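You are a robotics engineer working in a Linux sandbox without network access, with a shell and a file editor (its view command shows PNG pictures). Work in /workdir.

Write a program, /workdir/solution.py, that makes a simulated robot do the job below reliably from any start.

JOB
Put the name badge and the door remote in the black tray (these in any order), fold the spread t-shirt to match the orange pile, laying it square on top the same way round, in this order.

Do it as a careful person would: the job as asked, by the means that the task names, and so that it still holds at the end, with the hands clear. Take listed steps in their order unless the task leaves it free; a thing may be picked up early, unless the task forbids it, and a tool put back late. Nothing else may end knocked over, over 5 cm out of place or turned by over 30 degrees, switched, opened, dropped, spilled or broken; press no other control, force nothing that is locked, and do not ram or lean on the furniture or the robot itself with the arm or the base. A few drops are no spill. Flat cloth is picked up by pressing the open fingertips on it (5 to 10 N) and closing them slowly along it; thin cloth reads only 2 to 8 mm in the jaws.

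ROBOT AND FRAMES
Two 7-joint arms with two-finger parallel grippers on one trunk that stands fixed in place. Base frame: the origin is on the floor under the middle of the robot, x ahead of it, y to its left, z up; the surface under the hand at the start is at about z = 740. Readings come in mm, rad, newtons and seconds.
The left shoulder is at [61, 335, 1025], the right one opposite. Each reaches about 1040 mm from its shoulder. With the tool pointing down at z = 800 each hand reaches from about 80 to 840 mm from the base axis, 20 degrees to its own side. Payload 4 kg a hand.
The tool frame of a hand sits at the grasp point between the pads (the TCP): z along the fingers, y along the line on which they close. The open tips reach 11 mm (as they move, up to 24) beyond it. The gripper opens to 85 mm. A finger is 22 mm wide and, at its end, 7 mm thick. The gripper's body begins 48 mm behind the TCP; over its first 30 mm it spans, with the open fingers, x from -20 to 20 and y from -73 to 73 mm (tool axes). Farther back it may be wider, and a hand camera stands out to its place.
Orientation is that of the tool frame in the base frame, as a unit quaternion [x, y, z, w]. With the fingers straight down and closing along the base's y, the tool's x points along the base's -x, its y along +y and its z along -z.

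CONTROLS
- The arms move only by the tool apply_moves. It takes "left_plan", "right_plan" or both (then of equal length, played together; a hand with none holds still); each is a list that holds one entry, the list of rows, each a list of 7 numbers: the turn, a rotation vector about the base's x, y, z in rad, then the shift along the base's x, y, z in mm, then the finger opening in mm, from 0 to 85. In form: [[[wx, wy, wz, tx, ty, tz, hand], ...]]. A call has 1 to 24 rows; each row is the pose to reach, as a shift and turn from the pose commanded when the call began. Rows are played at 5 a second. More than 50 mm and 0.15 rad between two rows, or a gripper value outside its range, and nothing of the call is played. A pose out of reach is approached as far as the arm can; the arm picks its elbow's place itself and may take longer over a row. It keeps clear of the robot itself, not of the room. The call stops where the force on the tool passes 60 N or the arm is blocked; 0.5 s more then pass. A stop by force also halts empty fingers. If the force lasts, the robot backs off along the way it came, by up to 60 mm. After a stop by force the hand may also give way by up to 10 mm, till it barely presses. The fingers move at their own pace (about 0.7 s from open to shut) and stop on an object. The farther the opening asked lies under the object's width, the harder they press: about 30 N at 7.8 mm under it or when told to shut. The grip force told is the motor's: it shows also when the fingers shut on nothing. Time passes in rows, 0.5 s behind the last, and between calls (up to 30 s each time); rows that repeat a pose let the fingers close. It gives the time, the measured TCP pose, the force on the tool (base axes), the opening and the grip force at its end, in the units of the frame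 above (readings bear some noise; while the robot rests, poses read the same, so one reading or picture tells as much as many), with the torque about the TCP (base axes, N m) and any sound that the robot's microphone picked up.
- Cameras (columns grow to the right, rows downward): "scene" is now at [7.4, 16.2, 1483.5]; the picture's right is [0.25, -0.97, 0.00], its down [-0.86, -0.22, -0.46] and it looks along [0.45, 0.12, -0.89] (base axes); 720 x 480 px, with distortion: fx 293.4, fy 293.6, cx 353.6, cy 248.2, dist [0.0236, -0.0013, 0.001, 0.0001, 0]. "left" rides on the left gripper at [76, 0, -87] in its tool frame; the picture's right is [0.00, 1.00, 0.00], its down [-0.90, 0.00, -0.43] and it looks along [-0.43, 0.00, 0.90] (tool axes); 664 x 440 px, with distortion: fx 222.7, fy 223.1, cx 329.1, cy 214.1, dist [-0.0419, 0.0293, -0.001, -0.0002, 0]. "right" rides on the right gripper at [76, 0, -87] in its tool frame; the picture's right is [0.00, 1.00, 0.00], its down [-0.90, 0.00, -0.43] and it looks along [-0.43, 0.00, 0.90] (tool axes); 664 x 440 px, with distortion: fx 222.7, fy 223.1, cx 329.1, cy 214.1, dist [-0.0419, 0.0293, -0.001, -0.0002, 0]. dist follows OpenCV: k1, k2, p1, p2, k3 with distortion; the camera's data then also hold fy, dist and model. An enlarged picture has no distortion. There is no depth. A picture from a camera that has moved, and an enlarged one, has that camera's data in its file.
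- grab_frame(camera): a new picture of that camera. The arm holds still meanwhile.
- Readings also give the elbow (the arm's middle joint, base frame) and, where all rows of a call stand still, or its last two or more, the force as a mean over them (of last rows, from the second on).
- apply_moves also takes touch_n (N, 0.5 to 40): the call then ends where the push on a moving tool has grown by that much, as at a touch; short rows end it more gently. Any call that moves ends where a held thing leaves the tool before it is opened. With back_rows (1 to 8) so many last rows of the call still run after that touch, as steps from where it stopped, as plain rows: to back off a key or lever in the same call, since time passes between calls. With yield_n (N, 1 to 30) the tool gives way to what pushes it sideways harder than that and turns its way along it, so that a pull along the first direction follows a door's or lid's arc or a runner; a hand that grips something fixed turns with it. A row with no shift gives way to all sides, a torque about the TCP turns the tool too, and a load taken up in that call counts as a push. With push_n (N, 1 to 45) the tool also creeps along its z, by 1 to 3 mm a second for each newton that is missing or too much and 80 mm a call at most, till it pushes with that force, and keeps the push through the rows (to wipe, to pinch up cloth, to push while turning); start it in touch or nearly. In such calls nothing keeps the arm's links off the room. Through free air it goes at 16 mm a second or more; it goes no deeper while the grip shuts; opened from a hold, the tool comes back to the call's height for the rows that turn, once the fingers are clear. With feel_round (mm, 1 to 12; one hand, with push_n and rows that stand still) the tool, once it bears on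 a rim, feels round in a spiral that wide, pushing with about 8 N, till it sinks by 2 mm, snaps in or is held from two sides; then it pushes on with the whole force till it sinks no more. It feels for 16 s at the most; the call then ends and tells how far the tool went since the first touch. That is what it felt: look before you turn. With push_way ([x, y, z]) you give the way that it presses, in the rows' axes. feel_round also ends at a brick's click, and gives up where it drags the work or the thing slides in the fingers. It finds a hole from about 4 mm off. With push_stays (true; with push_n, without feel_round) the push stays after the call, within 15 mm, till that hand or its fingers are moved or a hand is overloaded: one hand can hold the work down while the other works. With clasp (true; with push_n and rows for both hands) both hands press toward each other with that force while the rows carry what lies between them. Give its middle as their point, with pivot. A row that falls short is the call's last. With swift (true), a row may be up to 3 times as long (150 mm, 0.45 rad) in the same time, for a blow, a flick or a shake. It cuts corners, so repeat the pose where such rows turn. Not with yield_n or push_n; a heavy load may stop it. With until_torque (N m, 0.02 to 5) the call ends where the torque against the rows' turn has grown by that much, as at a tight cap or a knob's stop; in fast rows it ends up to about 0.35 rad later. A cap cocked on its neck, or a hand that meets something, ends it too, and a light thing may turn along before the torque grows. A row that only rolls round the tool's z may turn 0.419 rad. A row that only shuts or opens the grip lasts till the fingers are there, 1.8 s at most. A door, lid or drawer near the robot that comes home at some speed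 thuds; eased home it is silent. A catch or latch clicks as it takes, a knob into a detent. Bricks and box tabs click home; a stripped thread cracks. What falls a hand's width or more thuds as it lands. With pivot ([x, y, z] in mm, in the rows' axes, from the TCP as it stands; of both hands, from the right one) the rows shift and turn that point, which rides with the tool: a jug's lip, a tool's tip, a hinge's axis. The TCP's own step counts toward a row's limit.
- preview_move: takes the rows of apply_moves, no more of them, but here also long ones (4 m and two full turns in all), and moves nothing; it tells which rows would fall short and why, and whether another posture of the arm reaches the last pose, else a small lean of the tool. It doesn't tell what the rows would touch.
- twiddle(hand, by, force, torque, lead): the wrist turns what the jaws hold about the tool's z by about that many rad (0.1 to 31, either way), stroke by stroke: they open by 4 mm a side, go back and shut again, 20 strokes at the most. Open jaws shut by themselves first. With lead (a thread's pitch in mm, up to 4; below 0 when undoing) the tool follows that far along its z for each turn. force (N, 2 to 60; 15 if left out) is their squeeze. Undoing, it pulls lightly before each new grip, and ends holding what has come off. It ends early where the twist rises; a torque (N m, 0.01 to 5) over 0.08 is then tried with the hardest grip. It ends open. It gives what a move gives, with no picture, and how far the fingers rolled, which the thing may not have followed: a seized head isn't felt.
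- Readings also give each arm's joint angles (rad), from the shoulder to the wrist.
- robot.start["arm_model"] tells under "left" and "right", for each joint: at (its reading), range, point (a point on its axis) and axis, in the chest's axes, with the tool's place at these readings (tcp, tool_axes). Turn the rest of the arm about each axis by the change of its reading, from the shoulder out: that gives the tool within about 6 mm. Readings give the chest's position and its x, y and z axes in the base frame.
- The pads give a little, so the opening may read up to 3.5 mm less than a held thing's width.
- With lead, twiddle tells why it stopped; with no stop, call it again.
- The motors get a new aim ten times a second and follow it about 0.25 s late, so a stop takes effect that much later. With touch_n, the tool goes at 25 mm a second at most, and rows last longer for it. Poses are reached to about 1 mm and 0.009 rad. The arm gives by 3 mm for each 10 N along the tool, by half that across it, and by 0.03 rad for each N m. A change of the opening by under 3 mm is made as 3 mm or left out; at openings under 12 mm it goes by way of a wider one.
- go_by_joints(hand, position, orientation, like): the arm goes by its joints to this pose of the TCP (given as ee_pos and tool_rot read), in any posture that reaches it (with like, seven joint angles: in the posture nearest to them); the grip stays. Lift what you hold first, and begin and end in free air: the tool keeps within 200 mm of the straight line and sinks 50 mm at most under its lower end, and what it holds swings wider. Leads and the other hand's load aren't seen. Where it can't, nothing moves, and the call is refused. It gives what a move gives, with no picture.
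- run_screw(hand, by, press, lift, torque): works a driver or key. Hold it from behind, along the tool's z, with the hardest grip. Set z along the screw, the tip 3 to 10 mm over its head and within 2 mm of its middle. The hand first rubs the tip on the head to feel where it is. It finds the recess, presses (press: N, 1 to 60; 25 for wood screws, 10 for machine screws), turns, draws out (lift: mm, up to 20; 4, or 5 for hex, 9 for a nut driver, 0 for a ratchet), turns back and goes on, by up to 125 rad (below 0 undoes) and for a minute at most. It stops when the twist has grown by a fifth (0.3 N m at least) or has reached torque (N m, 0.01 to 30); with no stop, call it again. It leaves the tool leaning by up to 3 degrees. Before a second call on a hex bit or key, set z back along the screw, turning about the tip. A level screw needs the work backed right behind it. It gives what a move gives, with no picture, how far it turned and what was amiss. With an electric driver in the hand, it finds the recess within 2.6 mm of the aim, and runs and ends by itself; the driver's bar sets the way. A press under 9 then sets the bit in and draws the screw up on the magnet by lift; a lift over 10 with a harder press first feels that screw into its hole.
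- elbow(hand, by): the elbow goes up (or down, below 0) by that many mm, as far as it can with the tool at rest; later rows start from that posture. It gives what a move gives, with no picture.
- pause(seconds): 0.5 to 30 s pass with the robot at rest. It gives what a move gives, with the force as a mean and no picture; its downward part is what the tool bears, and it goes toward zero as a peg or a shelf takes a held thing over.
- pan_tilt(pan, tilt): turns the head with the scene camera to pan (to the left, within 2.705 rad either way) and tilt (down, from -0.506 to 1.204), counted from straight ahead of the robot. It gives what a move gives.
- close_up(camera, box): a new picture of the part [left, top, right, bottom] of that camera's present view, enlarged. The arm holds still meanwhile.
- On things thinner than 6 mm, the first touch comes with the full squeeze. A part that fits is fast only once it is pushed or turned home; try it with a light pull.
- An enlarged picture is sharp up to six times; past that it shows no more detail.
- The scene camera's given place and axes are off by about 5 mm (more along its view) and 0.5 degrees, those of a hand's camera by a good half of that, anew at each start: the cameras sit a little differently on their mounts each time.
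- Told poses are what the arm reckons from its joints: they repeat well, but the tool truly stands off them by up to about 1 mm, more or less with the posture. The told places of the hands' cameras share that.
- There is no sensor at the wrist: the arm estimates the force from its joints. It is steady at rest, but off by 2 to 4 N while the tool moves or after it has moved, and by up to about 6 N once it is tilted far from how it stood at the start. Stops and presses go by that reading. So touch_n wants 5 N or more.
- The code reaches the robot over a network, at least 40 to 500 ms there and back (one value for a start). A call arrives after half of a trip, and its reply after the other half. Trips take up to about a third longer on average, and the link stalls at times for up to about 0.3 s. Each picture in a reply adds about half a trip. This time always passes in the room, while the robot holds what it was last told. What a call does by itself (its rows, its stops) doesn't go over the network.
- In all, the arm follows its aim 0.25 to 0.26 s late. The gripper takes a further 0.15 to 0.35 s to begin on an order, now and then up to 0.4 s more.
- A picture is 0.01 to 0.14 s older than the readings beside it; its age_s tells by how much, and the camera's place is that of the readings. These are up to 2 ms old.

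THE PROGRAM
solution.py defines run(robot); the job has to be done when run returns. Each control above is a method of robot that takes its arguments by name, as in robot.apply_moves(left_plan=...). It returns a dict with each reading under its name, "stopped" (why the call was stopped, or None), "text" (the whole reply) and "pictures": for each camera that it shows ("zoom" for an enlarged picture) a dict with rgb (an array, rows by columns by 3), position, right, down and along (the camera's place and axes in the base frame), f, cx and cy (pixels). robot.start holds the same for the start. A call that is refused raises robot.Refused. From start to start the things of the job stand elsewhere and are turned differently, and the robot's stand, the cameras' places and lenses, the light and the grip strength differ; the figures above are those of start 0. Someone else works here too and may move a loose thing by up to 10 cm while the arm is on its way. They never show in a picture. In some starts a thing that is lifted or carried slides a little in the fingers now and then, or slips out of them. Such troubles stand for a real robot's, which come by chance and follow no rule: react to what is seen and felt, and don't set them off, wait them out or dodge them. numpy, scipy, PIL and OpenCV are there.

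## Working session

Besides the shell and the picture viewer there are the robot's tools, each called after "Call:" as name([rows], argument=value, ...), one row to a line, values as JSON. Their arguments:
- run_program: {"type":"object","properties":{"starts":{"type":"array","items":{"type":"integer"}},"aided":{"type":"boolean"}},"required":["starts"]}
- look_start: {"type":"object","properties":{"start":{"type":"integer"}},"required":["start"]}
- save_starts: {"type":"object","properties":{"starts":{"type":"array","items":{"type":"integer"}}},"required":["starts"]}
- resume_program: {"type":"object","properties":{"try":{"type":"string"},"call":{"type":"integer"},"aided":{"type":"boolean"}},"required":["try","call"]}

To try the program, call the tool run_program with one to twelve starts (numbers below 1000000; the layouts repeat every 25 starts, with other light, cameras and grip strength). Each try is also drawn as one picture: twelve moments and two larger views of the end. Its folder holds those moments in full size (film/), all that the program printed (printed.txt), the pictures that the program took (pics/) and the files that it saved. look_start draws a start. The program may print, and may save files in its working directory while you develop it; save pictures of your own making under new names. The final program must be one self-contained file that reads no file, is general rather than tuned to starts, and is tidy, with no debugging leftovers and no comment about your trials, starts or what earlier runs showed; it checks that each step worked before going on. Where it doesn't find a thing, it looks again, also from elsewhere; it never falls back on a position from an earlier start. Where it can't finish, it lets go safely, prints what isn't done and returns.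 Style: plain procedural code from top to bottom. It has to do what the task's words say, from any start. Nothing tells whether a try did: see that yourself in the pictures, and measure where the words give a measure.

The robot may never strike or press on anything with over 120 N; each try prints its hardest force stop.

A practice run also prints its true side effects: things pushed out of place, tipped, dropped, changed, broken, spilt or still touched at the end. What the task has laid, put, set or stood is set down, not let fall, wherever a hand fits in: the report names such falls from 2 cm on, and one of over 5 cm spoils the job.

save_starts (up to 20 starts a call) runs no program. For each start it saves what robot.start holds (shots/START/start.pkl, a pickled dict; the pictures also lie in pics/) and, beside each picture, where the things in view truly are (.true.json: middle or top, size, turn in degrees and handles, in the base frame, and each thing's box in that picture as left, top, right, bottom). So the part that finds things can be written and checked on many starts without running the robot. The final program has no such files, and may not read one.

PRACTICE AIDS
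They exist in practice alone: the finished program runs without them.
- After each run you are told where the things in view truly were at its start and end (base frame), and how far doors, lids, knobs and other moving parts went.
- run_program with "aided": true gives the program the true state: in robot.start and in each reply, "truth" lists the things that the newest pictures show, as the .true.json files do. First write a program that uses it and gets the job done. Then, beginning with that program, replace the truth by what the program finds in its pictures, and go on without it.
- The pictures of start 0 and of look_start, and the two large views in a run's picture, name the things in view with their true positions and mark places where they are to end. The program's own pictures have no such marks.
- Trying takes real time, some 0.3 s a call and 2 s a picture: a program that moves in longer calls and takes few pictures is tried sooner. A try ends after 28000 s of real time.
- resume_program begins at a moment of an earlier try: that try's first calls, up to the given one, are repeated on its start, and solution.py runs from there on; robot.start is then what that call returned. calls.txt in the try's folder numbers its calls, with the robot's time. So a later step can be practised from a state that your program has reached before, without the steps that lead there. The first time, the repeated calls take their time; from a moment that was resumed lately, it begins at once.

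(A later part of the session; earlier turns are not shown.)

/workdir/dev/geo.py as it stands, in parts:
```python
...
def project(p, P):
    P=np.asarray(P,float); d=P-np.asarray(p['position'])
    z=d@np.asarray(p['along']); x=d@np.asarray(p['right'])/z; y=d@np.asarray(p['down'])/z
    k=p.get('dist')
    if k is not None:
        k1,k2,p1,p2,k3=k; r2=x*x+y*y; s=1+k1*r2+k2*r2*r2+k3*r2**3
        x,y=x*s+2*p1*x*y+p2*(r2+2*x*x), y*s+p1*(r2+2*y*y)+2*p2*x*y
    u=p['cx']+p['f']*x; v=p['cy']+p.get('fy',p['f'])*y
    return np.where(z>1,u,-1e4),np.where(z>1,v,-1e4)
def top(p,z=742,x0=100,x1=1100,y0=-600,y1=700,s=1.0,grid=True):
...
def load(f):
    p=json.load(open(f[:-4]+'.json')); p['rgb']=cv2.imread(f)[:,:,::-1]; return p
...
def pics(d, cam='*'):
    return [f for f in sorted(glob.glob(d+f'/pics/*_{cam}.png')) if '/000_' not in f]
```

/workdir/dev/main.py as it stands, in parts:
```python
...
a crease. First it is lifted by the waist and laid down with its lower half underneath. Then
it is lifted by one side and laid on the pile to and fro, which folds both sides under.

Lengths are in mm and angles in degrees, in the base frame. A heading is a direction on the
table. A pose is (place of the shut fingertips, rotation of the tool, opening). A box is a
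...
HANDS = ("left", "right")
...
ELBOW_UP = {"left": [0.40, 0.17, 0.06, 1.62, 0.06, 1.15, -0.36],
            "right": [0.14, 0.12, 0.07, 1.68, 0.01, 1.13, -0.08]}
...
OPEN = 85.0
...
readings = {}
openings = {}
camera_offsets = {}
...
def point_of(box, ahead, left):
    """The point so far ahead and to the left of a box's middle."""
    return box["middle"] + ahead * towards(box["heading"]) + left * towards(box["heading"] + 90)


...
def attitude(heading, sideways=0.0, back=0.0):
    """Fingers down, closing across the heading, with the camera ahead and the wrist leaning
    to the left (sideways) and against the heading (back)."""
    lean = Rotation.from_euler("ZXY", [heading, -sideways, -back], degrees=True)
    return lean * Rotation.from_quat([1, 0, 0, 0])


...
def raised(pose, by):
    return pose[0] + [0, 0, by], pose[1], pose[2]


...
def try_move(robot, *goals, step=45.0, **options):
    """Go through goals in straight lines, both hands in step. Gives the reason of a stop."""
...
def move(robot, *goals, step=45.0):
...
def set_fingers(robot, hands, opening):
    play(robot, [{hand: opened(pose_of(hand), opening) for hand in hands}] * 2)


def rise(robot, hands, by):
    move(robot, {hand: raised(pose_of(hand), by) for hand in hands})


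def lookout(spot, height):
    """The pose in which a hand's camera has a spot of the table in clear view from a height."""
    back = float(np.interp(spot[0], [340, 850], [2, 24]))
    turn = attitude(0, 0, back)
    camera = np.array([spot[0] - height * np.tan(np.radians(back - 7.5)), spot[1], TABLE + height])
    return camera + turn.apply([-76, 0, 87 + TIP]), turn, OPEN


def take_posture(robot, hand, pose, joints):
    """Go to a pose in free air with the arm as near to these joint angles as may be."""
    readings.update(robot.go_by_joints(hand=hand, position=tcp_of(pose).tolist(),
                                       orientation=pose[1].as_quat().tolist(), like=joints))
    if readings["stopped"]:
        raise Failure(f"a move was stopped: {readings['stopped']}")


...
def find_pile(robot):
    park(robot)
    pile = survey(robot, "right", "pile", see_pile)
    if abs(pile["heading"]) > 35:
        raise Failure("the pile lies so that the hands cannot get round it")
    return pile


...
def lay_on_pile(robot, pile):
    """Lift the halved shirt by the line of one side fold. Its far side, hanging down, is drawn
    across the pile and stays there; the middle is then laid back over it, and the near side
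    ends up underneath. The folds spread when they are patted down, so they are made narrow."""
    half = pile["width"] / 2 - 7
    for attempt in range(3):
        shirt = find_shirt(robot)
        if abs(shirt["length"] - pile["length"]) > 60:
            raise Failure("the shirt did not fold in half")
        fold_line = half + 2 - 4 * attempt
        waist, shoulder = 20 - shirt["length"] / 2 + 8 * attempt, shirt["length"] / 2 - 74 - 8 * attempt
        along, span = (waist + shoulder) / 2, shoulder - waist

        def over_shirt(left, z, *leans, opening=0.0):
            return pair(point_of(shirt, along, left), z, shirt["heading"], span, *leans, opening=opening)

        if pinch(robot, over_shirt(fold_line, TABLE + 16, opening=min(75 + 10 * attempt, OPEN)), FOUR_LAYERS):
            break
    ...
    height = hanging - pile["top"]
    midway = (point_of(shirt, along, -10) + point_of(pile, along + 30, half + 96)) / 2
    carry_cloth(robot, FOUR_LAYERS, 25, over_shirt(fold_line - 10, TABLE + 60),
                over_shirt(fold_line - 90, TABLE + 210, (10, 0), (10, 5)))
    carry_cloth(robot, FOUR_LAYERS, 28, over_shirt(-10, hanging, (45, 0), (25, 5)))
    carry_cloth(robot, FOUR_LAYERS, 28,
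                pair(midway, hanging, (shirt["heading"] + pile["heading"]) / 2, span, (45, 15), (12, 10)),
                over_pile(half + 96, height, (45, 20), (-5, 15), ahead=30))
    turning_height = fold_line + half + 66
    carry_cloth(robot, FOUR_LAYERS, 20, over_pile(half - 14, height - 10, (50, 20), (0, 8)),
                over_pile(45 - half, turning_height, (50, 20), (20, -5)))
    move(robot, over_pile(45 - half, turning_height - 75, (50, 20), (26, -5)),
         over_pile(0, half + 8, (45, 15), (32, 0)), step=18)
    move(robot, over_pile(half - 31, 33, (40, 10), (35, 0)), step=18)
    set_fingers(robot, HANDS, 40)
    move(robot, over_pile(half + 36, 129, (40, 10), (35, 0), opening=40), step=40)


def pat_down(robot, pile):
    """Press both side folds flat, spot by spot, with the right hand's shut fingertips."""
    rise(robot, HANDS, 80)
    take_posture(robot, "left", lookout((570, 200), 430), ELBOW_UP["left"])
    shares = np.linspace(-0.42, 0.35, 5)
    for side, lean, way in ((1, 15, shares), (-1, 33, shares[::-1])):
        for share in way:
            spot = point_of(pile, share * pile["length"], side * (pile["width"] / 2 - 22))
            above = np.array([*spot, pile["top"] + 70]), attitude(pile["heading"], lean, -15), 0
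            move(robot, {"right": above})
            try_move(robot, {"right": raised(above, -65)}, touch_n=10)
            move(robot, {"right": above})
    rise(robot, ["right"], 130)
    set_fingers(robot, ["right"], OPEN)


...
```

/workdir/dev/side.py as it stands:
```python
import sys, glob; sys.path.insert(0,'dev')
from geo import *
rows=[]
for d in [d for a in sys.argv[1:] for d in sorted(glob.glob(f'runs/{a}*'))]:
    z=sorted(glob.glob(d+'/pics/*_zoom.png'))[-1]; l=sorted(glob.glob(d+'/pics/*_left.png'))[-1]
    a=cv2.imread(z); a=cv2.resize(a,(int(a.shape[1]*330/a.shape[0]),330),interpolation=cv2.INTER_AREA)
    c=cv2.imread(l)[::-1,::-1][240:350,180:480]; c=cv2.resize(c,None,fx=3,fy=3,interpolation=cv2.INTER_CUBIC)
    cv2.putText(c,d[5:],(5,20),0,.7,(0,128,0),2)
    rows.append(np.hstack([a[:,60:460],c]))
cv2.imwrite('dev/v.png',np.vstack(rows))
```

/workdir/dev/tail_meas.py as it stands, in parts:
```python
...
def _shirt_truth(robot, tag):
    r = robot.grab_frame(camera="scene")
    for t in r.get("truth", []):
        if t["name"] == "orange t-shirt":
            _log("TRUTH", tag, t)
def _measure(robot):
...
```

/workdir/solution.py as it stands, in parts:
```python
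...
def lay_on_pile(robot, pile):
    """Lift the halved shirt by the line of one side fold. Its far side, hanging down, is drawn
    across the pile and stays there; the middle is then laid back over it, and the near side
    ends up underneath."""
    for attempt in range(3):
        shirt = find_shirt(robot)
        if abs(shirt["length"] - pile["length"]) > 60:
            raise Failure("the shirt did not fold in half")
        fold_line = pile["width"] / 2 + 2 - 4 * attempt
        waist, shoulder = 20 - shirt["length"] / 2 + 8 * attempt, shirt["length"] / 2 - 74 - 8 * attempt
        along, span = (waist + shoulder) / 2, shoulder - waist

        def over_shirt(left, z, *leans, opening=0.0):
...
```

View /workdir/dev/v.png

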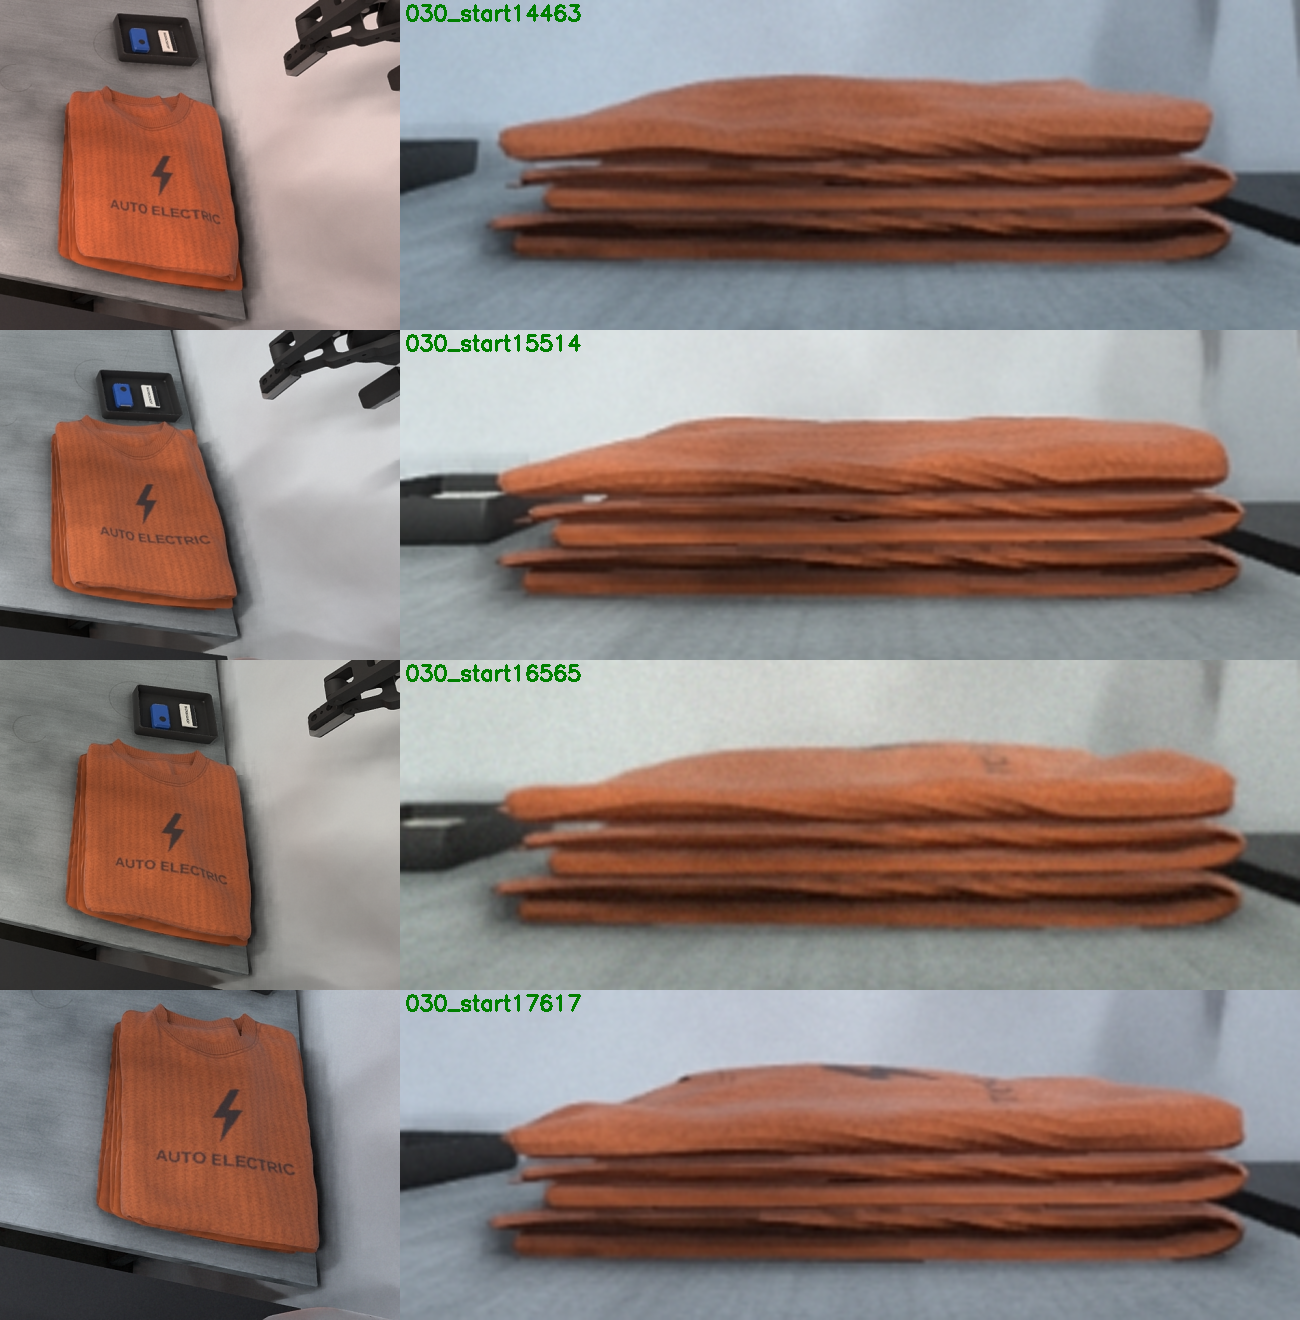

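```bash
cd /workdir; cat > dev/hmap.py <<'EOF'
import sys, glob, os; sys.path.insert(0,'/workdir/dev')
from geo import *
import itertools
def hmap(d):
    fs=pics(d,'right')[-5:]
    P=[load(f) for f in fs if abs(load(f)['position'][0]-700)>60]
    zs=np.arange(772,836,1.5); S=[]
    for z in zs:
        V=[]
        for p in P:
            im=top(p,z,200,610,-500,-160,1.0,False).astype('f4')[:,:,2]
            im=cv2.GaussianBlur(im,(0,0),1.0)-cv2.GaussianBlur(im,(0,0),5)
            X,Y=np.meshgrid(np.arange(610,200,-1.),np.arange(-160,-500,-1.),indexing='ij')
            u,v=project(p,np.stack([X,Y,np.full_like(X,z)],-1))
            a,b=(u-p['cx'])/p['f'],(v-p['cy'])/p['f']
            ok=((b<0.12)|((abs(a)<0.27)&(b<0.5)))&(v>2)
            V.append((im/np.sqrt(cv2.GaussianBlur(im*im,(0,0),7)+0.3),ok))
        s=sum(cv2.GaussianBlur((a[0]*b[0]*(a[1]&b[1])).astype('f4'),(0,0),8) for a,b in itertools.combinations(V,2))
        S.append(s)
    S=np.array(S)
    from scipy.ndimage import gaussian_filter1d, median_filter
    S=gaussian_filter1d(S,1,axis=0)
    return median_filter(zs[S.argmax(0)][::2,::2],7)
ims=[]
for d in [d for a in sys.argv[1:] for d in sorted(glob.glob(f'/workdir/runs/{a}*'))]:
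    H=hmap(d); inner=H[32:180,25:145]
    print(os.path.basename(d),'p5 p50 p95',np.percentile(inner,[5,50,95]),'sd %.1f'%inner.std())
    im=cv2.applyColorMap(np.clip((H-np.median(inner)+25)*255/50,0,255).astype('u1'),cv2.COLORMAP_JET)
    im=cv2.resize(im,None,fx=1.8,fy=1.8); cv2.putText(im,os.path.basename(d),(5,15),0,.5,(255,255,255),2); ims.append(im)
while len(ims)%4: ims.append(ims[0]*0)
cv2.imwrite('/workdir/dev/v.png',np.vstack([np.hstack(ims[i:i+4]) for i in range(0,len(ims),4)]))
EOF
python3 dev/hmap.py 024 030
```

```text
024_start14463 p5 p50 p95 [782.5 802.  812.5] sd 8.4
024_start15514 p5 p50 p95 [787.  806.5 814. ] sd 8.5
024_start16565 p5 p50 p95 [787.  803.5 815.5] sd 8.5
024_start17617 p5 p50 p95 [779.5 799.  812.5] sd 10.1
030_start14463 p5 p50 p95 [787.  808.  815.5] sd 8.7
030_start15514 p5 p50 p95 [782.5 805.  815.5] sd 9.8
030_start16565 p5 p50 p95 [794.5 802.  815.5] sd 8.2
030_start17617 p5 p50 p95 [791.5 803.5 820. ] sd 9.5
```

View /workdir/dev/v.png

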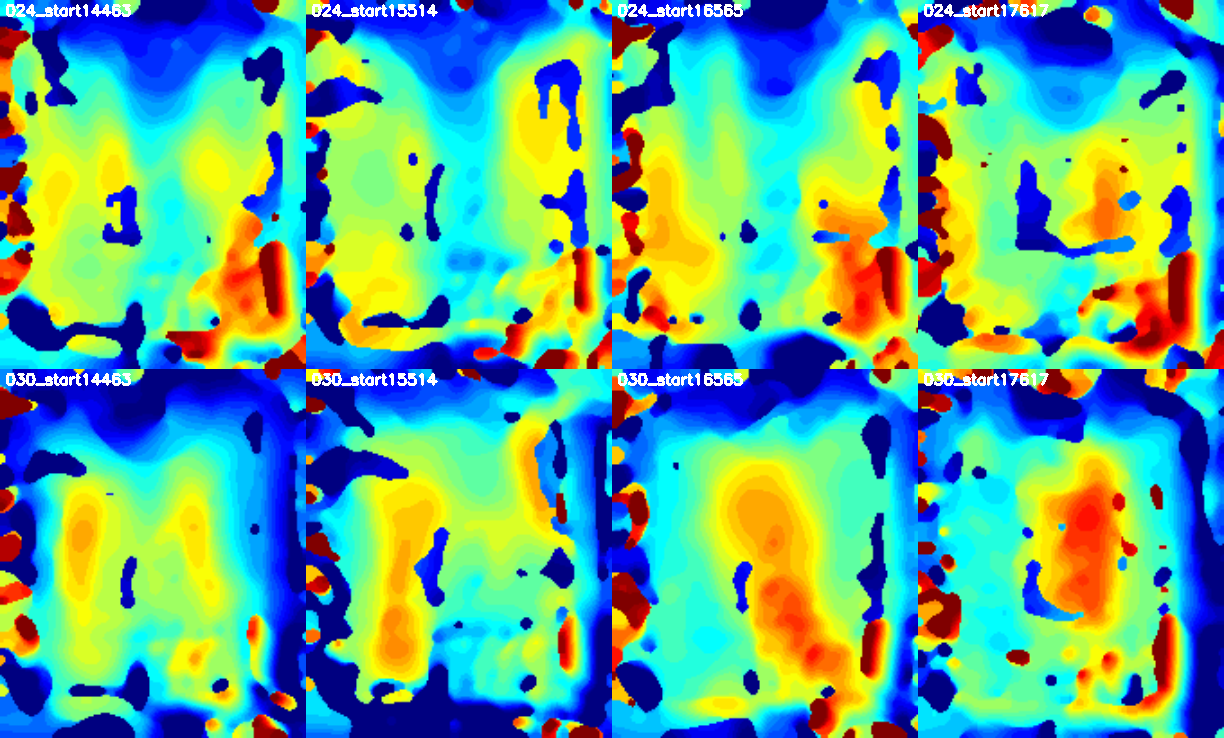

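```bash
cd /workdir; cat > dev/tail_pat.py <<'EOF'


def pat_down(robot, pile):
    rise(robot, HANDS, 80)
    take_posture(robot, "left", lookout((570, 200), 430), ELBOW_UP["left"])
    shares = np.array(SHARES)
    for side, lean, way in ((1, 15, shares[::-1]), (-1, 33, shares)):
        for share in way:
            spot = point_of(pile, share * pile["length"], side * (pile["width"] / 2 - INSET))
            above = np.array([*spot, pile["top"] + 70]), attitude(pile["heading"], lean, -15), 0
            move(robot, {"right": above})
            try_move(robot, {"right": raised(above, -65)}, touch_n=10)
            move(robot, {"right": above})
            _shirt_truth(robot, "pat")
    rise(robot, ["right"], 130)
    set_fingers(robot, ["right"], OPEN)
def run(robot):
    readings.update(robot.start)
    openings.update(dict.fromkeys(HANDS, 40))
    camera_offsets.update(dict.fromkeys(HANDS, 0.0))
    pile = {"middle": np.array([405., -336]), "heading": -0.4, "length": 361, "width": 291, "top": 778}
    pat_down(robot, pile)
    find_pile(robot)
    _measure(robot)
SHARES, INSET = (-0.42, -0.27, -0.1, 0.1), 32
EOF
cat dev/main.py dev/tail_log.py dev/tail_meas.py dev/tail_pat.py > solution.py
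```

```text
(no output)
```

Call:
resume_program(try="024_start16565", call=99, aided=true)

```text
start 16565: the program ran to its end; ended at 328 s after 55 calls; force stops 0; side effects: none; picture: runs/031_start16565/film.png
truly, at the start (base frame, mm): name badge middle [654.0, -235.0, 746.0], turned -111.0 degrees; black tray top [708.0, -378.0, 744.0], turned -87.0 degrees; door remote middle [759.0, -195.0, 748.0], turned -91.0 degrees; orange t-shirt middle [592.0, 205.0, 742.0], its own corners (two of the hem, then the upper outer ends) [[353.0, -169.0, 742.0], [850.0, -156.0, 742.0], [949.0, 397.0, 741.0], [225.0, 378.0, 741.0]], the middle of its top edge [583.0, 518.0, 742.0], 100% lying open; folded orange t-shirt middle [406.0, -329.0, 769.0], turned -89.0 degrees; folded orange t-shirt middle [411.0, -323.0, 750.0], turned -91.0 degrees; black tray middle [708.0, -378.0, 754.0], turned -87.0 degrees
truly, at the end (base frame, mm): name badge middle [709.0, -409.0, 750.0], turned -176.0 degrees; black tray top [708.0, -378.0, 744.0], turned -87.0 degrees; door remote middle [706.0, -350.0, 752.0], turned -177.0 degrees; orange t-shirt middle [399.0, -338.0, 790.0], its own corners (two of the hem, then the upper outer ends) [[550.0, -276.0, 780.0], [536.0, -386.0, 780.0], [453.0, -292.0, 780.0], [448.0, -369.0, 784.0]], the middle of its top edge [579.0, -336.0, 781.0], 30% lying open; folded orange t-shirt middle [406.0, -329.0, 769.0], turned -89.0 degrees; folded orange t-shirt middle [411.0, -323.0, 750.0], turned -91.0 degrees
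```

```bash
cd /workdir; cp dev/main_v3.py solution.py; python3 dev/meas.py 031; grep -o "'top_z': [0-9]*" runs/031*/log.txt | tr '\n' ' '; python3 dev/side.py 024_start16565 031; cp dev/v.png dev/a.png; python3 dev/hmap.py 024_start16565 031; python3 -c "
import cv2,numpy as np
a=cv2.imread('/workdir/dev/a.png'); b=cv2.imread('/workdir/dev/v.png')[:,:612]
b=np.vstack([b[:330,:306],b[:330,306:]]); cv2.imwrite('/workdir/dev/v.png',np.hstack([a,b]))"
```

```text
 16565 far   3 near [-14 -12 -11 -11 -14] right [16 21 21 19 22] corners x [-31 -22 -24 -36] y [-11   7   1  -2] mid [399.0, -338.0] neck [579.0, -336.0] top 811.0
           |  | (416,-338) h0.5 359x299 top 803
mean [   3.  -14.  -12.  -11.  -11.  -14.   16.   21.   21.   19.   22.  -31.  -22.  -24.  -36.  -11.    7.    1.   -2.  399. -338.  579. -336.  811.]
sd   [0. 0. 0. 0. 0. 0. 0. 0. 0. 0. 0. 0. 0. 0. 0. 0. 0. 0. 0. 0. 0. 0. 0. 0.]
'top_z': 826 'top_z': 826 'top_z': 823 'top_z': 821 'top_z': 815 'top_z': 811 'top_z': 811 'top_z': 811 'top_z': 811 024_start16565 p5 p50 p95 [787.  803.5 815.5] sd 8.5
031_start16565 p5 p50 p95 [787.  800.5 809.5] sd 7.1
```

View /workdir/dev/v.png

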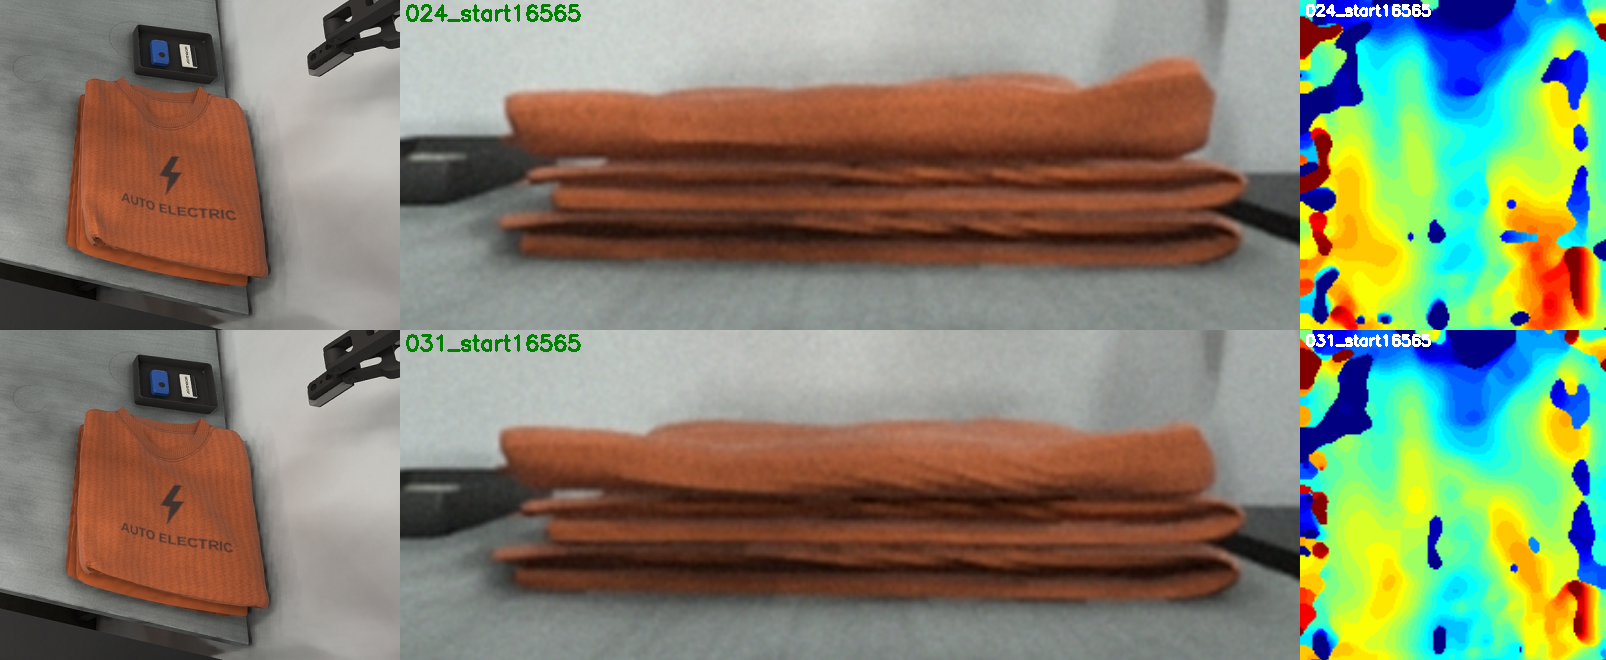

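```bash
cd /workdir; python3 - <<'EOF'
s=open('dev/main.py').read()
def rep(a,b,n=1):
    global s
    assert s.count(a)==n,a
    s=s.replace(a,b)
rep('''    ends up underneath. The folds spread when they are patted down, so they are made narrow."""
    half = pile["width"] / 2 - 7''','''    ends up underneath."""
    half = pile["width"] / 2''')
rep('fold_line = half + 2 - 4 * attempt','fold_line = half + 1 - 4 * attempt')
rep('fold_line + half + 66','fold_line + half + 65')
rep('45 - half','46 - half',2)
rep('half - 31, 33','half - 32, 33')
rep('''    shares = np.linspace(-0.42, 0.35, 5)
    for side, lean, way in ((1, 15, shares), (-1, 33, shares[::-1])):''','''    shares = np.linspace(0.1, -0.42, 4)
    for side, lean, way in ((1, 15, shares), (-1, 33, shares[::-1])):''')
rep('(pile["width"] / 2 - 22))','(pile["width"] / 2 - 32))')
rep('"""Press both side folds flat, spot by spot, with the right hand\'s shut fingertips."""','"""Press both side folds flat where they bulge, spot by spot, with the right hand\'s shut fingertips."""')
rep('''it is lifted by one side and laid on the pile to and fro, which folds both sides under.
''','''it is lifted by one side and laid on the pile to and fro, which folds both sides under.
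Last, its side folds are patted down.
''')
open('dev/main.py','w').write(s)
EOF
cat dev/main.py dev/tail_log.py dev/tail_meas.py > solution.py
```

```text
(no output)
```

Call:
run_program(starts=[17617,16565,14463,15514,6055,10259], aided=true)

```text
start 17617: the program ran to its end; ended at 340 s after 159 calls; force stops 0; side effects: none; picture: runs/032_start17617/film.png
truly, at the start (base frame, mm): name badge middle [660.0, -218.0, 746.0], turned -116.0 degrees; black tray top [747.0, -378.0, 744.0], turned -103.0 degrees; door remote middle [746.0, -220.0, 748.0], turned -52.0 degrees; orange t-shirt middle [592.0, 205.0, 742.0], its own corners (two of the hem, then the upper outer ends) [[353.0, -168.0, 742.0], [850.0, -155.0, 742.0], [949.0, 397.0, 741.0], [225.0, 378.0, 741.0]], the middle of its top edge [583.0, 519.0, 742.0], 100% lying open; folded orange t-shirt middle [406.0, -329.0, 769.0], turned -89.0 degrees; folded orange t-shirt middle [411.0, -322.0, 750.0], turned -91.0 degrees; black tray middle [747.0, -378.0, 754.0], turned -103.0 degrees
truly, at the end (base frame, mm): name badge middle [741.0, -403.0, 750.0], turned 168.0 degrees; black tray top [747.0, -378.0, 744.0], turned -103.0 degrees; door remote middle [764.0, -345.0, 752.0], turned -13.0 degrees; orange t-shirt middle [384.0, -320.0, 790.0], its own corners (two of the hem, then the upper outer ends) [[533.0, -262.0, 781.0], [506.0, -327.0, 780.0], [449.0, -249.0, 780.0], [436.0, -360.0, 790.0]], the middle of its top edge [565.0, -327.0, 781.0], 28% lying open; folded orange t-shirt middle [406.0, -329.0, 769.0], turned -89.0 degrees; folded orange t-shirt middle [411.0, -322.0, 750.0], turned -91.0 degrees
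The badge and the remote are in the tray, and the shirt is folded on the pile.

start 16565: the program ran to its end; ended at 325 s after 146 calls; force stops 0; side effects: none; picture: runs/032_start16565/film.png
truly, at the start (base frame, mm): name badge middle [654.0, -235.0, 746.0], turned -111.0 degrees; black tray top [708.0, -378.0, 744.0], turned -87.0 degrees; door remote middle [759.0, -195.0, 748.0], turned -91.0 degrees; orange t-shirt middle [592.0, 205.0, 742.0], its own corners (two of the hem, then the upper outer ends) [[353.0, -169.0, 742.0], [850.0, -156.0, 742.0], [949.0, 397.0, 741.0], [225.0, 378.0, 741.0]], the middle of its top edge [583.0, 518.0, 742.0], 100% lying open; folded orange t-shirt middle [406.0, -329.0, 769.0], turned -89.0 degrees; folded orange t-shirt middle [411.0, -323.0, 750.0], turned -91.0 degrees; black tray middle [708.0, -378.0, 754.0], turned -87.0 degrees
truly, at the end (base frame, mm): name badge middle [710.0, -409.0, 750.0], turned -176.0 degrees; black tray top [708.0, -378.0, 744.0], turned -87.0 degrees; door remote middle [706.0, -351.0, 752.0], turned -176.0 degrees; orange t-shirt middle [398.0, -334.0, 791.0], its own corners (two of the hem, then the upper outer ends) [[541.0, -278.0, 781.0], [536.0, -361.0, 789.0], [465.0, -280.0, 780.0], [446.0, -367.0, 788.0]], the middle of its top edge [580.0, -329.0, 781.0], 30% lying open; folded orange t-shirt middle [406.0, -329.0, 769.0], turned -89.0 degrees; folded orange t-shirt middle [411.0, -323.0, 750.0], turned -91.0 degrees
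The badge and the remote are in the tray, and the shirt is folded on the pile.

start 14463: the program ran to its end; ended at 303 s after 147 calls; force stops 0; side effects: none; picture: runs/032_start14463/film.png
truly, at the start (base frame, mm): name badge middle [647.0, -209.0, 746.0], turned -119.0 degrees; black tray top [764.0, -372.0, 744.0], turned -84.0 degrees; door remote middle [713.0, -219.0, 748.0], turned -96.0 degrees; orange t-shirt middle [592.0, 205.0, 742.0], its own corners (two of the hem, then the upper outer ends) [[353.0, -168.0, 742.0], [850.0, -155.0, 742.0], [949.0, 397.0, 741.0], [225.0, 378.0, 741.0]], the middle of its top edge [583.0, 519.0, 742.0], 100% lying open; folded orange t-shirt middle [406.0, -329.0, 769.0], turned -89.0 degrees; folded orange t-shirt middle [411.0, -322.0, 750.0], turned -91.0 degrees; black tray middle [764.0, -372.0, 754.0], turned -84.0 degrees
truly, at the end (base frame, mm): name badge middle [764.0, -401.0, 750.0], turned -174.0 degrees; black tray top [764.0, -372.0, 744.0], turned -84.0 degrees; door remote middle [759.0, -342.0, 752.0], turned -175.0 degrees; orange t-shirt middle [401.0, -331.0, 789.0], its own corners (two of the hem, then the upper outer ends) [[541.0, -276.0, 781.0], [536.0, -362.0, 780.0], [468.0, -273.0, 780.0], [458.0, -373.0, 788.0]], the middle of its top edge [586.0, -321.0, 781.0], 30% lying open; folded orange t-shirt middle [406.0, -329.0, 769.0], turned -89.0 degrees; folded orange t-shirt middle [411.0, -322.0, 750.0], turned -91.0 degrees
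Not done: fold the shirt onto the pile (the shirt does not lie square on the pile).

start 15514: the program ran to its end; ended at 329 s after 146 calls; force stops 0; side effects: none; picture: runs/032_start15514/film.png
truly, at the start (base frame, mm): name badge middle [678.0, -205.0, 746.0], turned -104.0 degrees; black tray top [684.0, -375.0, 744.0], turned -87.0 degrees; door remote middle [765.0, -237.0, 748.0], turned -46.0 degrees; orange t-shirt middle [592.0, 205.0, 742.0], its own corners (two of the hem, then the upper outer ends) [[353.0, -169.0, 742.0], [850.0, -156.0, 742.0], [949.0, 397.0, 741.0], [225.0, 378.0, 741.0]], the middle of its top edge [583.0, 518.0, 742.0], 100% lying open; folded orange t-shirt middle [406.0, -329.0, 769.0], turned -89.0 degrees; folded orange t-shirt middle [411.0, -323.0, 750.0], turned -91.0 degrees; black tray middle [684.0, -375.0, 754.0], turned -87.0 degrees
truly, at the end (base frame, mm): name badge middle [685.0, -404.0, 750.0], turned -177.0 degrees; black tray top [684.0, -375.0, 744.0], turned -87.0 degrees; door remote middle [690.0, -347.0, 752.0], turned 4.0 degrees; orange t-shirt middle [394.0, -329.0, 790.0], its own corners (two of the hem, then the upper outer ends) [[544.0, -271.0, 781.0], [528.0, -365.0, 780.0], [461.0, -273.0, 780.0], [445.0, -370.0, 797.0]], the middle of its top edge [576.0, -324.0, 781.0], 29% lying open; folded orange t-shirt middle [406.0, -329.0, 769.0], turned -89.0 degrees; folded orange t-shirt middle [411.0, -323.0, 750.0], turned -91.0 degrees
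The badge and the remote are in the tray, and the shirt is folded on the pile.

start 6055: the program ran to its end; ended at 332 s after 160 calls; force stops 0; side effects: none; picture: runs/032_start6055/film.png
truly, at the start (base frame, mm): name badge middle [640.0, -216.0, 746.0], turned -73.0 degrees; black tray top [724.0, -368.0, 744.0], turned -89.0 degrees; door remote middle [750.0, -220.0, 748.0], turned -42.0 degrees; orange t-shirt middle [592.0, 205.0, 742.0], its own corners (two of the hem, then the upper outer ends) [[353.0, -168.0, 742.0], [850.0, -155.0, 742.0], [949.0, 397.0, 741.0], [225.0, 378.0, 741.0]], the middle of its top edge [583.0, 519.0, 742.0], 100% lying open; folded orange t-shirt middle [406.0, -329.0, 769.0], turned -89.0 degrees; folded orange t-shirt middle [411.0, -322.0, 750.0], turned -91.0 degrees; black tray middle [724.0, -368.0, 754.0], turned -89.0 degrees
truly, at the end (base frame, mm): name badge middle [726.0, -399.0, 750.0], turned 1.0 degrees; black tray top [724.0, -368.0, 744.0], turned -89.0 degrees; door remote middle [720.0, -348.0, 752.0], turned 1.0 degrees; orange t-shirt middle [403.0, -325.0, 790.0], its own corners (two of the hem, then the upper outer ends) [[511.0, -249.0, 793.0], [545.0, -366.0, 781.0], [494.0, -283.0, 780.0], [451.0, -354.0, 787.0]], the middle of its top edge [582.0, -301.0, 781.0], 30% lying open; folded orange t-shirt middle [406.0, -329.0, 769.0], turned -89.0 degrees; folded orange t-shirt middle [411.0, -323.0, 750.0], turned -91.0 degrees
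Not done: fold the shirt onto the pile (the shirt does not lie square on the pile).

start 10259: the program ran to its end; ended at 295 s after 146 calls; force stops 0; side effects: none; picture: runs/032_start10259/film.png
truly, at the start (base frame, mm): name badge middle [691.0, -216.0, 746.0], turned -93.0 degrees; black tray top [713.0, -371.0, 744.0], turned -86.0 degrees; door remote middle [779.0, -222.0, 748.0], turned -90.0 degrees; orange t-shirt middle [592.0, 205.0, 742.0], its own corners (two of the hem, then the upper outer ends) [[353.0, -168.0, 742.0], [850.0, -155.0, 742.0], [949.0, 397.0, 741.0], [225.0, 378.0, 741.0]], the middle of its top edge [583.0, 519.0, 742.0], 100% lying open; folded orange t-shirt middle [406.0, -329.0, 769.0], turned -89.0 degrees; folded orange t-shirt middle [411.0, -322.0, 750.0], turned -91.0 degrees; black tray middle [713.0, -371.0, 754.0], turned -86.0 degrees
truly, at the end (base frame, mm): name badge middle [714.0, -394.0, 750.0], turned -175.0 degrees; black tray top [713.0, -371.0, 744.0], turned -86.0 degrees; door remote middle [711.0, -332.0, 752.0], turned -176.0 degrees; orange t-shirt middle [391.0, -324.0, 790.0], its own corners (two of the hem, then the upper outer ends) [[546.0, -261.0, 781.0], [525.0, -360.0, 781.0], [440.0, -257.0, 780.0], [447.0, -354.0, 789.0]], the middle of its top edge [570.0, -329.0, 781.0], 29% lying open; folded orange t-shirt middle [406.0, -329.0, 769.0], turned -89.0 degrees; folded orange t-shirt middle [411.0, -322.0, 750.0], turned -91.0 degrees
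The badge and the remote are in the tray, and the shirt is folded on the pile.
```

```bash
cd /workdir; cp dev/main_v3.py solution.py; python3 dev/meas.py 032; python3 dev/hmap.py 032; cp dev/v.png dev/a.png; python3 dev/fin3.py 032; python3 -c "
import cv2,numpy as np
a=cv2.imread('/workdir/dev/a.png'); b=cv2.imread('/workdir/dev/v.png')
a=cv2.resize(a,(b.shape[1],int(a.shape[0]*b.shape[1]/a.shape[1]))); cv2.imwrite('/workdir/dev/v.png',cv2.resize(np.vstack([b,a]),None,fx=.75,fy=.75,interpolation=cv2.INTER_AREA))"
```

```text
 10259 far  -6 near [-8 -9 -7 -3 -3] right [-11  -8  -8  -9  -7] corners x [-14  -7 -33 -36] y [ -5 -17  -4   0] mid [391.0, -324.0] neck [570.0, -329.0] top 813.0
          (403,-324) h0.3 359x285 top 773 | (565,56) h91.3 372x493 | (402,-318) h0.4 363x277 top 805
 14463 far  13 near [-12 -12 -10 -11 -14] right [ 0  9 10  9  6] corners x [-21 -32 -13 -29] y [-8 -4  0  1] mid [401.0, -331.0] neck [586.0, -321.0] top 810.0
          (404,-330) h0.0 357x286 top 775 | (564,46) h92.4 375x491 | (422,-329) h1.3 375x287 top 803
 15514 far   9 near [-15 -16 -16 -14 -10] right [-3  8 12 11  8] corners x [-13 -10 -26 -33] y [ -9 -20   2   2] mid [394.0, -329.0] neck [576.0, -324.0] top 811.0
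          (408,-330) h0.4 361x288 top 771 | (564,58) h91.8 375x495 | (418,-328) h1.1 373x288 top 801
 16565 far   4 near [-11 -12 -11  -8  -7] right [ 0 11 15 15 16] corners x [-19 -10 -30 -34] y [-12 -14   8  -1] mid [398.0, -334.0] neck [580.0, -329.0] top 813.0
          (406,-334) h0.0 358x286 top 779 | (561,58) h92.4 373x491 | (412,-334) h0.9 368x292 top 806
 17617 far  -5 near [-2 -2  1  6 -3] right [-14 -15 -12 -13 -11] corners x [ -5 -15 -35 -44] y [ -3 -21 -10   4] mid [384.0, -320.0] neck [565.0, -327.0] top 817.0
          (402,-330) h0.0 360x288 top 766 | (555,62) h91.3 373x457 | (393,-319) h1.1 372x277 top 797
  6055 far  15 near [-16 -15 -14 -15 -17] right [-2  6  8  9 11] corners x [-19 -25 -15 -50] y [ -2 -12   3  13] mid [403.0, -325.0] neck [582.0, -301.0] top 814.0
          (408,-334) h0.0 358x289 top 772 | (552,44) h90.4 377x462 | (426,-326) h2.4 373x298 top 803
mean [   5.  -10.  -11.   -9.   -7.   -9.   -5.    2.    4.    4.    4.  -16.  -16.  -25.  -38.   -7.  -15.   -0.    3.  395. -327.  576. -322.  813.]
sd   [ 8.  5.  5.  6.  7.  5.  5. 10. 10. 11. 10.  5.  9.  9.  7.  4.  6.  6.  4.  6.  5.  7. 10.  2.]
032_start10259 p5 p50 p95 [775. 799. 811.] sd 10.1
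032_start14463 p5 p50 p95 [788.5 800.5 809.5] sd 6.4
032_start15514 p5 p50 p95 [778.  803.5 811. ] sd 8.3
032_start16565 p5 p50 p95 [794.5 802.  814. ] sd 7.8
032_start17617 p5 p50 p95 [784. 802. 814.] sd 8.8
032_start6055 p5 p50 p95 [785.5 800.5 811. ] sd 7.9Traceback (most recent call last):
  File "/workdir/dev/fin3.py", line 11, in <module>
    b=top(load(fs[0]),792,180,640,-520,-130,1.0,False)
               ~~^^^
IndexError: list index out of range
```

View /workdir/dev/v.png

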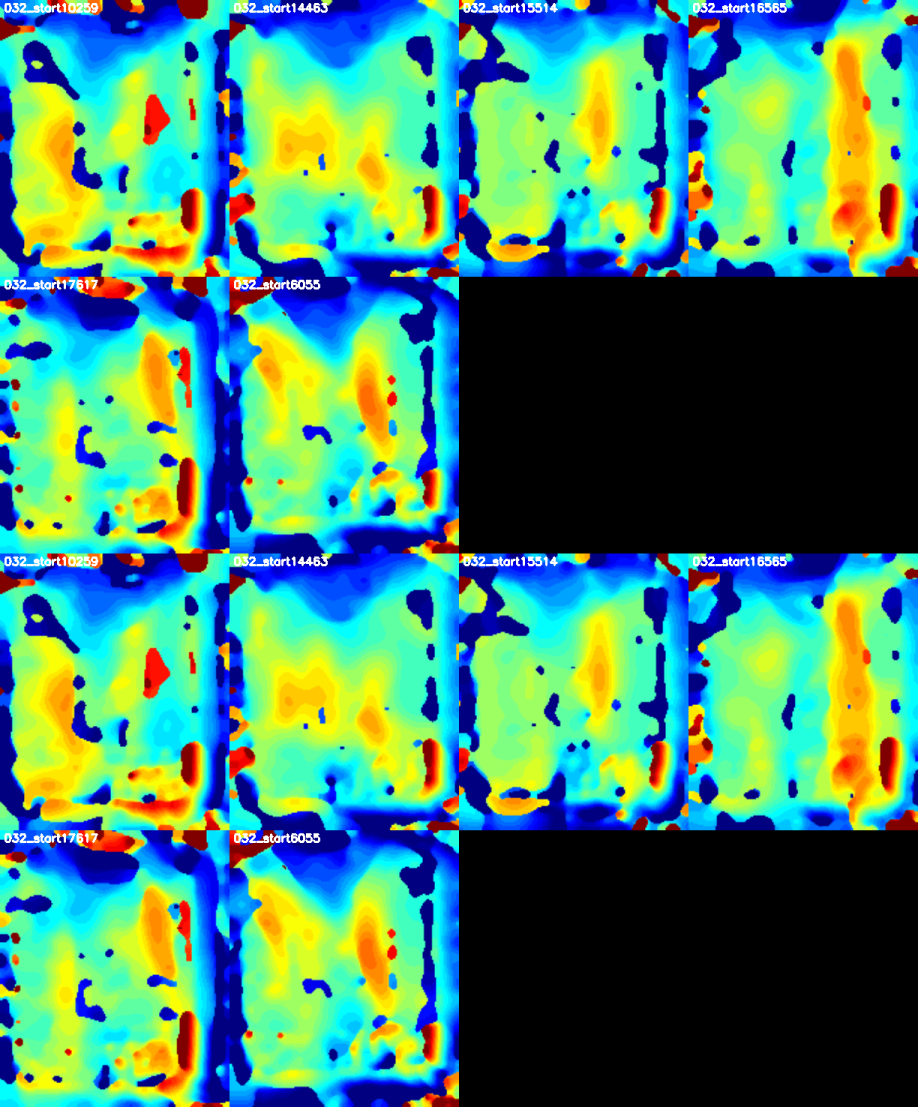

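```bash
cd /workdir; for r in runs/024* runs/030* runs/032*; do echo -n "$r: "; grep -A2 "play 1[0-9] {'push_n': 7" $r/log.txt | grep -o " [lr] tip [^g]*goal[^w]* w [0-9.]*" | sed 's/goal.* w / w/; s/tip//' | tr '\n' ' ' | tr -s ' '; echo; done; cat > dev/t8.py <<'EOF'
import sys, glob, os; sys.path.insert(0,'/workdir/dev')
from geo import *
rows=[]
for d in sys.argv[1:]:
    L=sorted(glob.glob('/workdir/runs/'+d+'/pics/*_left.png'))[:-1]
    ims=[]
    for k in (-6,-3):
        b=top(load(L[k+1]),746,220,900,-180,260,1.0,False)
        b[380:]=top(load(L[k]),746,220,900,-180,260,1.0,False)[380:]
        ims.append(np.ascontiguousarray(np.rot90(b,-1)))
    z=sorted(glob.glob('/workdir/runs/'+d+'/pics/*_zoom.png'))[-1]
    a=cv2.imread(z); a=cv2.resize(a,(int(a.shape[1]*440/a.shape[0]),440),interpolation=cv2.INTER_AREA)
    rows.append(np.hstack(ims+[a[:,100:560]]))
cv2.imwrite('/workdir/dev/v.png',np.vstack(rows))
EOF
python3 dev/t8.py 032_start6055 032_start17617
```

```text
runs/024_start14463:  l [414. 155. 745.] w8.5 r [ 422. -126. 745.] w7.9 
runs/024_start15514:  l [415. 168. 745.] w7.2 r [ 423. -110. 745.] w7.2 
runs/024_start16565:  l [414. 161. 746.] w9.6 r [ 424. -117. 746.] w6.4 
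runs/024_start17617:  l [413. 169. 746.] w6.9 r [ 422. -107. 745.] w7.2 
runs/030_start14463:  l [422. 151. 746.] w7.9 r [ 431. -127. 745.] w6.8 
runs/030_start15514:  l [425. 165. 745.] w6.5 r [ 432. -113. 746.] w6.8 
runs/030_start16565:  l [422. 162. 746.] w7.6 r [ 432. -115. 746.] w7.2 
runs/030_start17617:  l [420. 171. 746.] w6.3 r [ 432. -105. 745.] w7.2 
runs/032_start10259:  l [420. 164. 746.] w7.2 r [ 425. -112. 746.] w7.6 
runs/032_start14463:  l [415. 152. 745.] w8.5 r [ 427. -127. 745.] w7.2 
runs/032_start15514:  l [415. 166. 745.] w7.2 r [ 425. -112. 745.] w6.8 
runs/032_start16565:  l [412. 163. 746.] w8.8 r [ 424. -114. 746.] w6.8 
runs/032_start17617:  l [415. 169. 746.] w7.2 r [ 424. -108. 746.] w4.8 l [412. 163. 745.] w6.9 r [418. -98. 746.] w7.5 
runs/032_start6055:  l [406. 152. 746.] w8.0 r [ 420. -131. 745.] w4.5 l [410. 149. 747.] w9.1 r [ 412. -116. 745.] w7.7 
```

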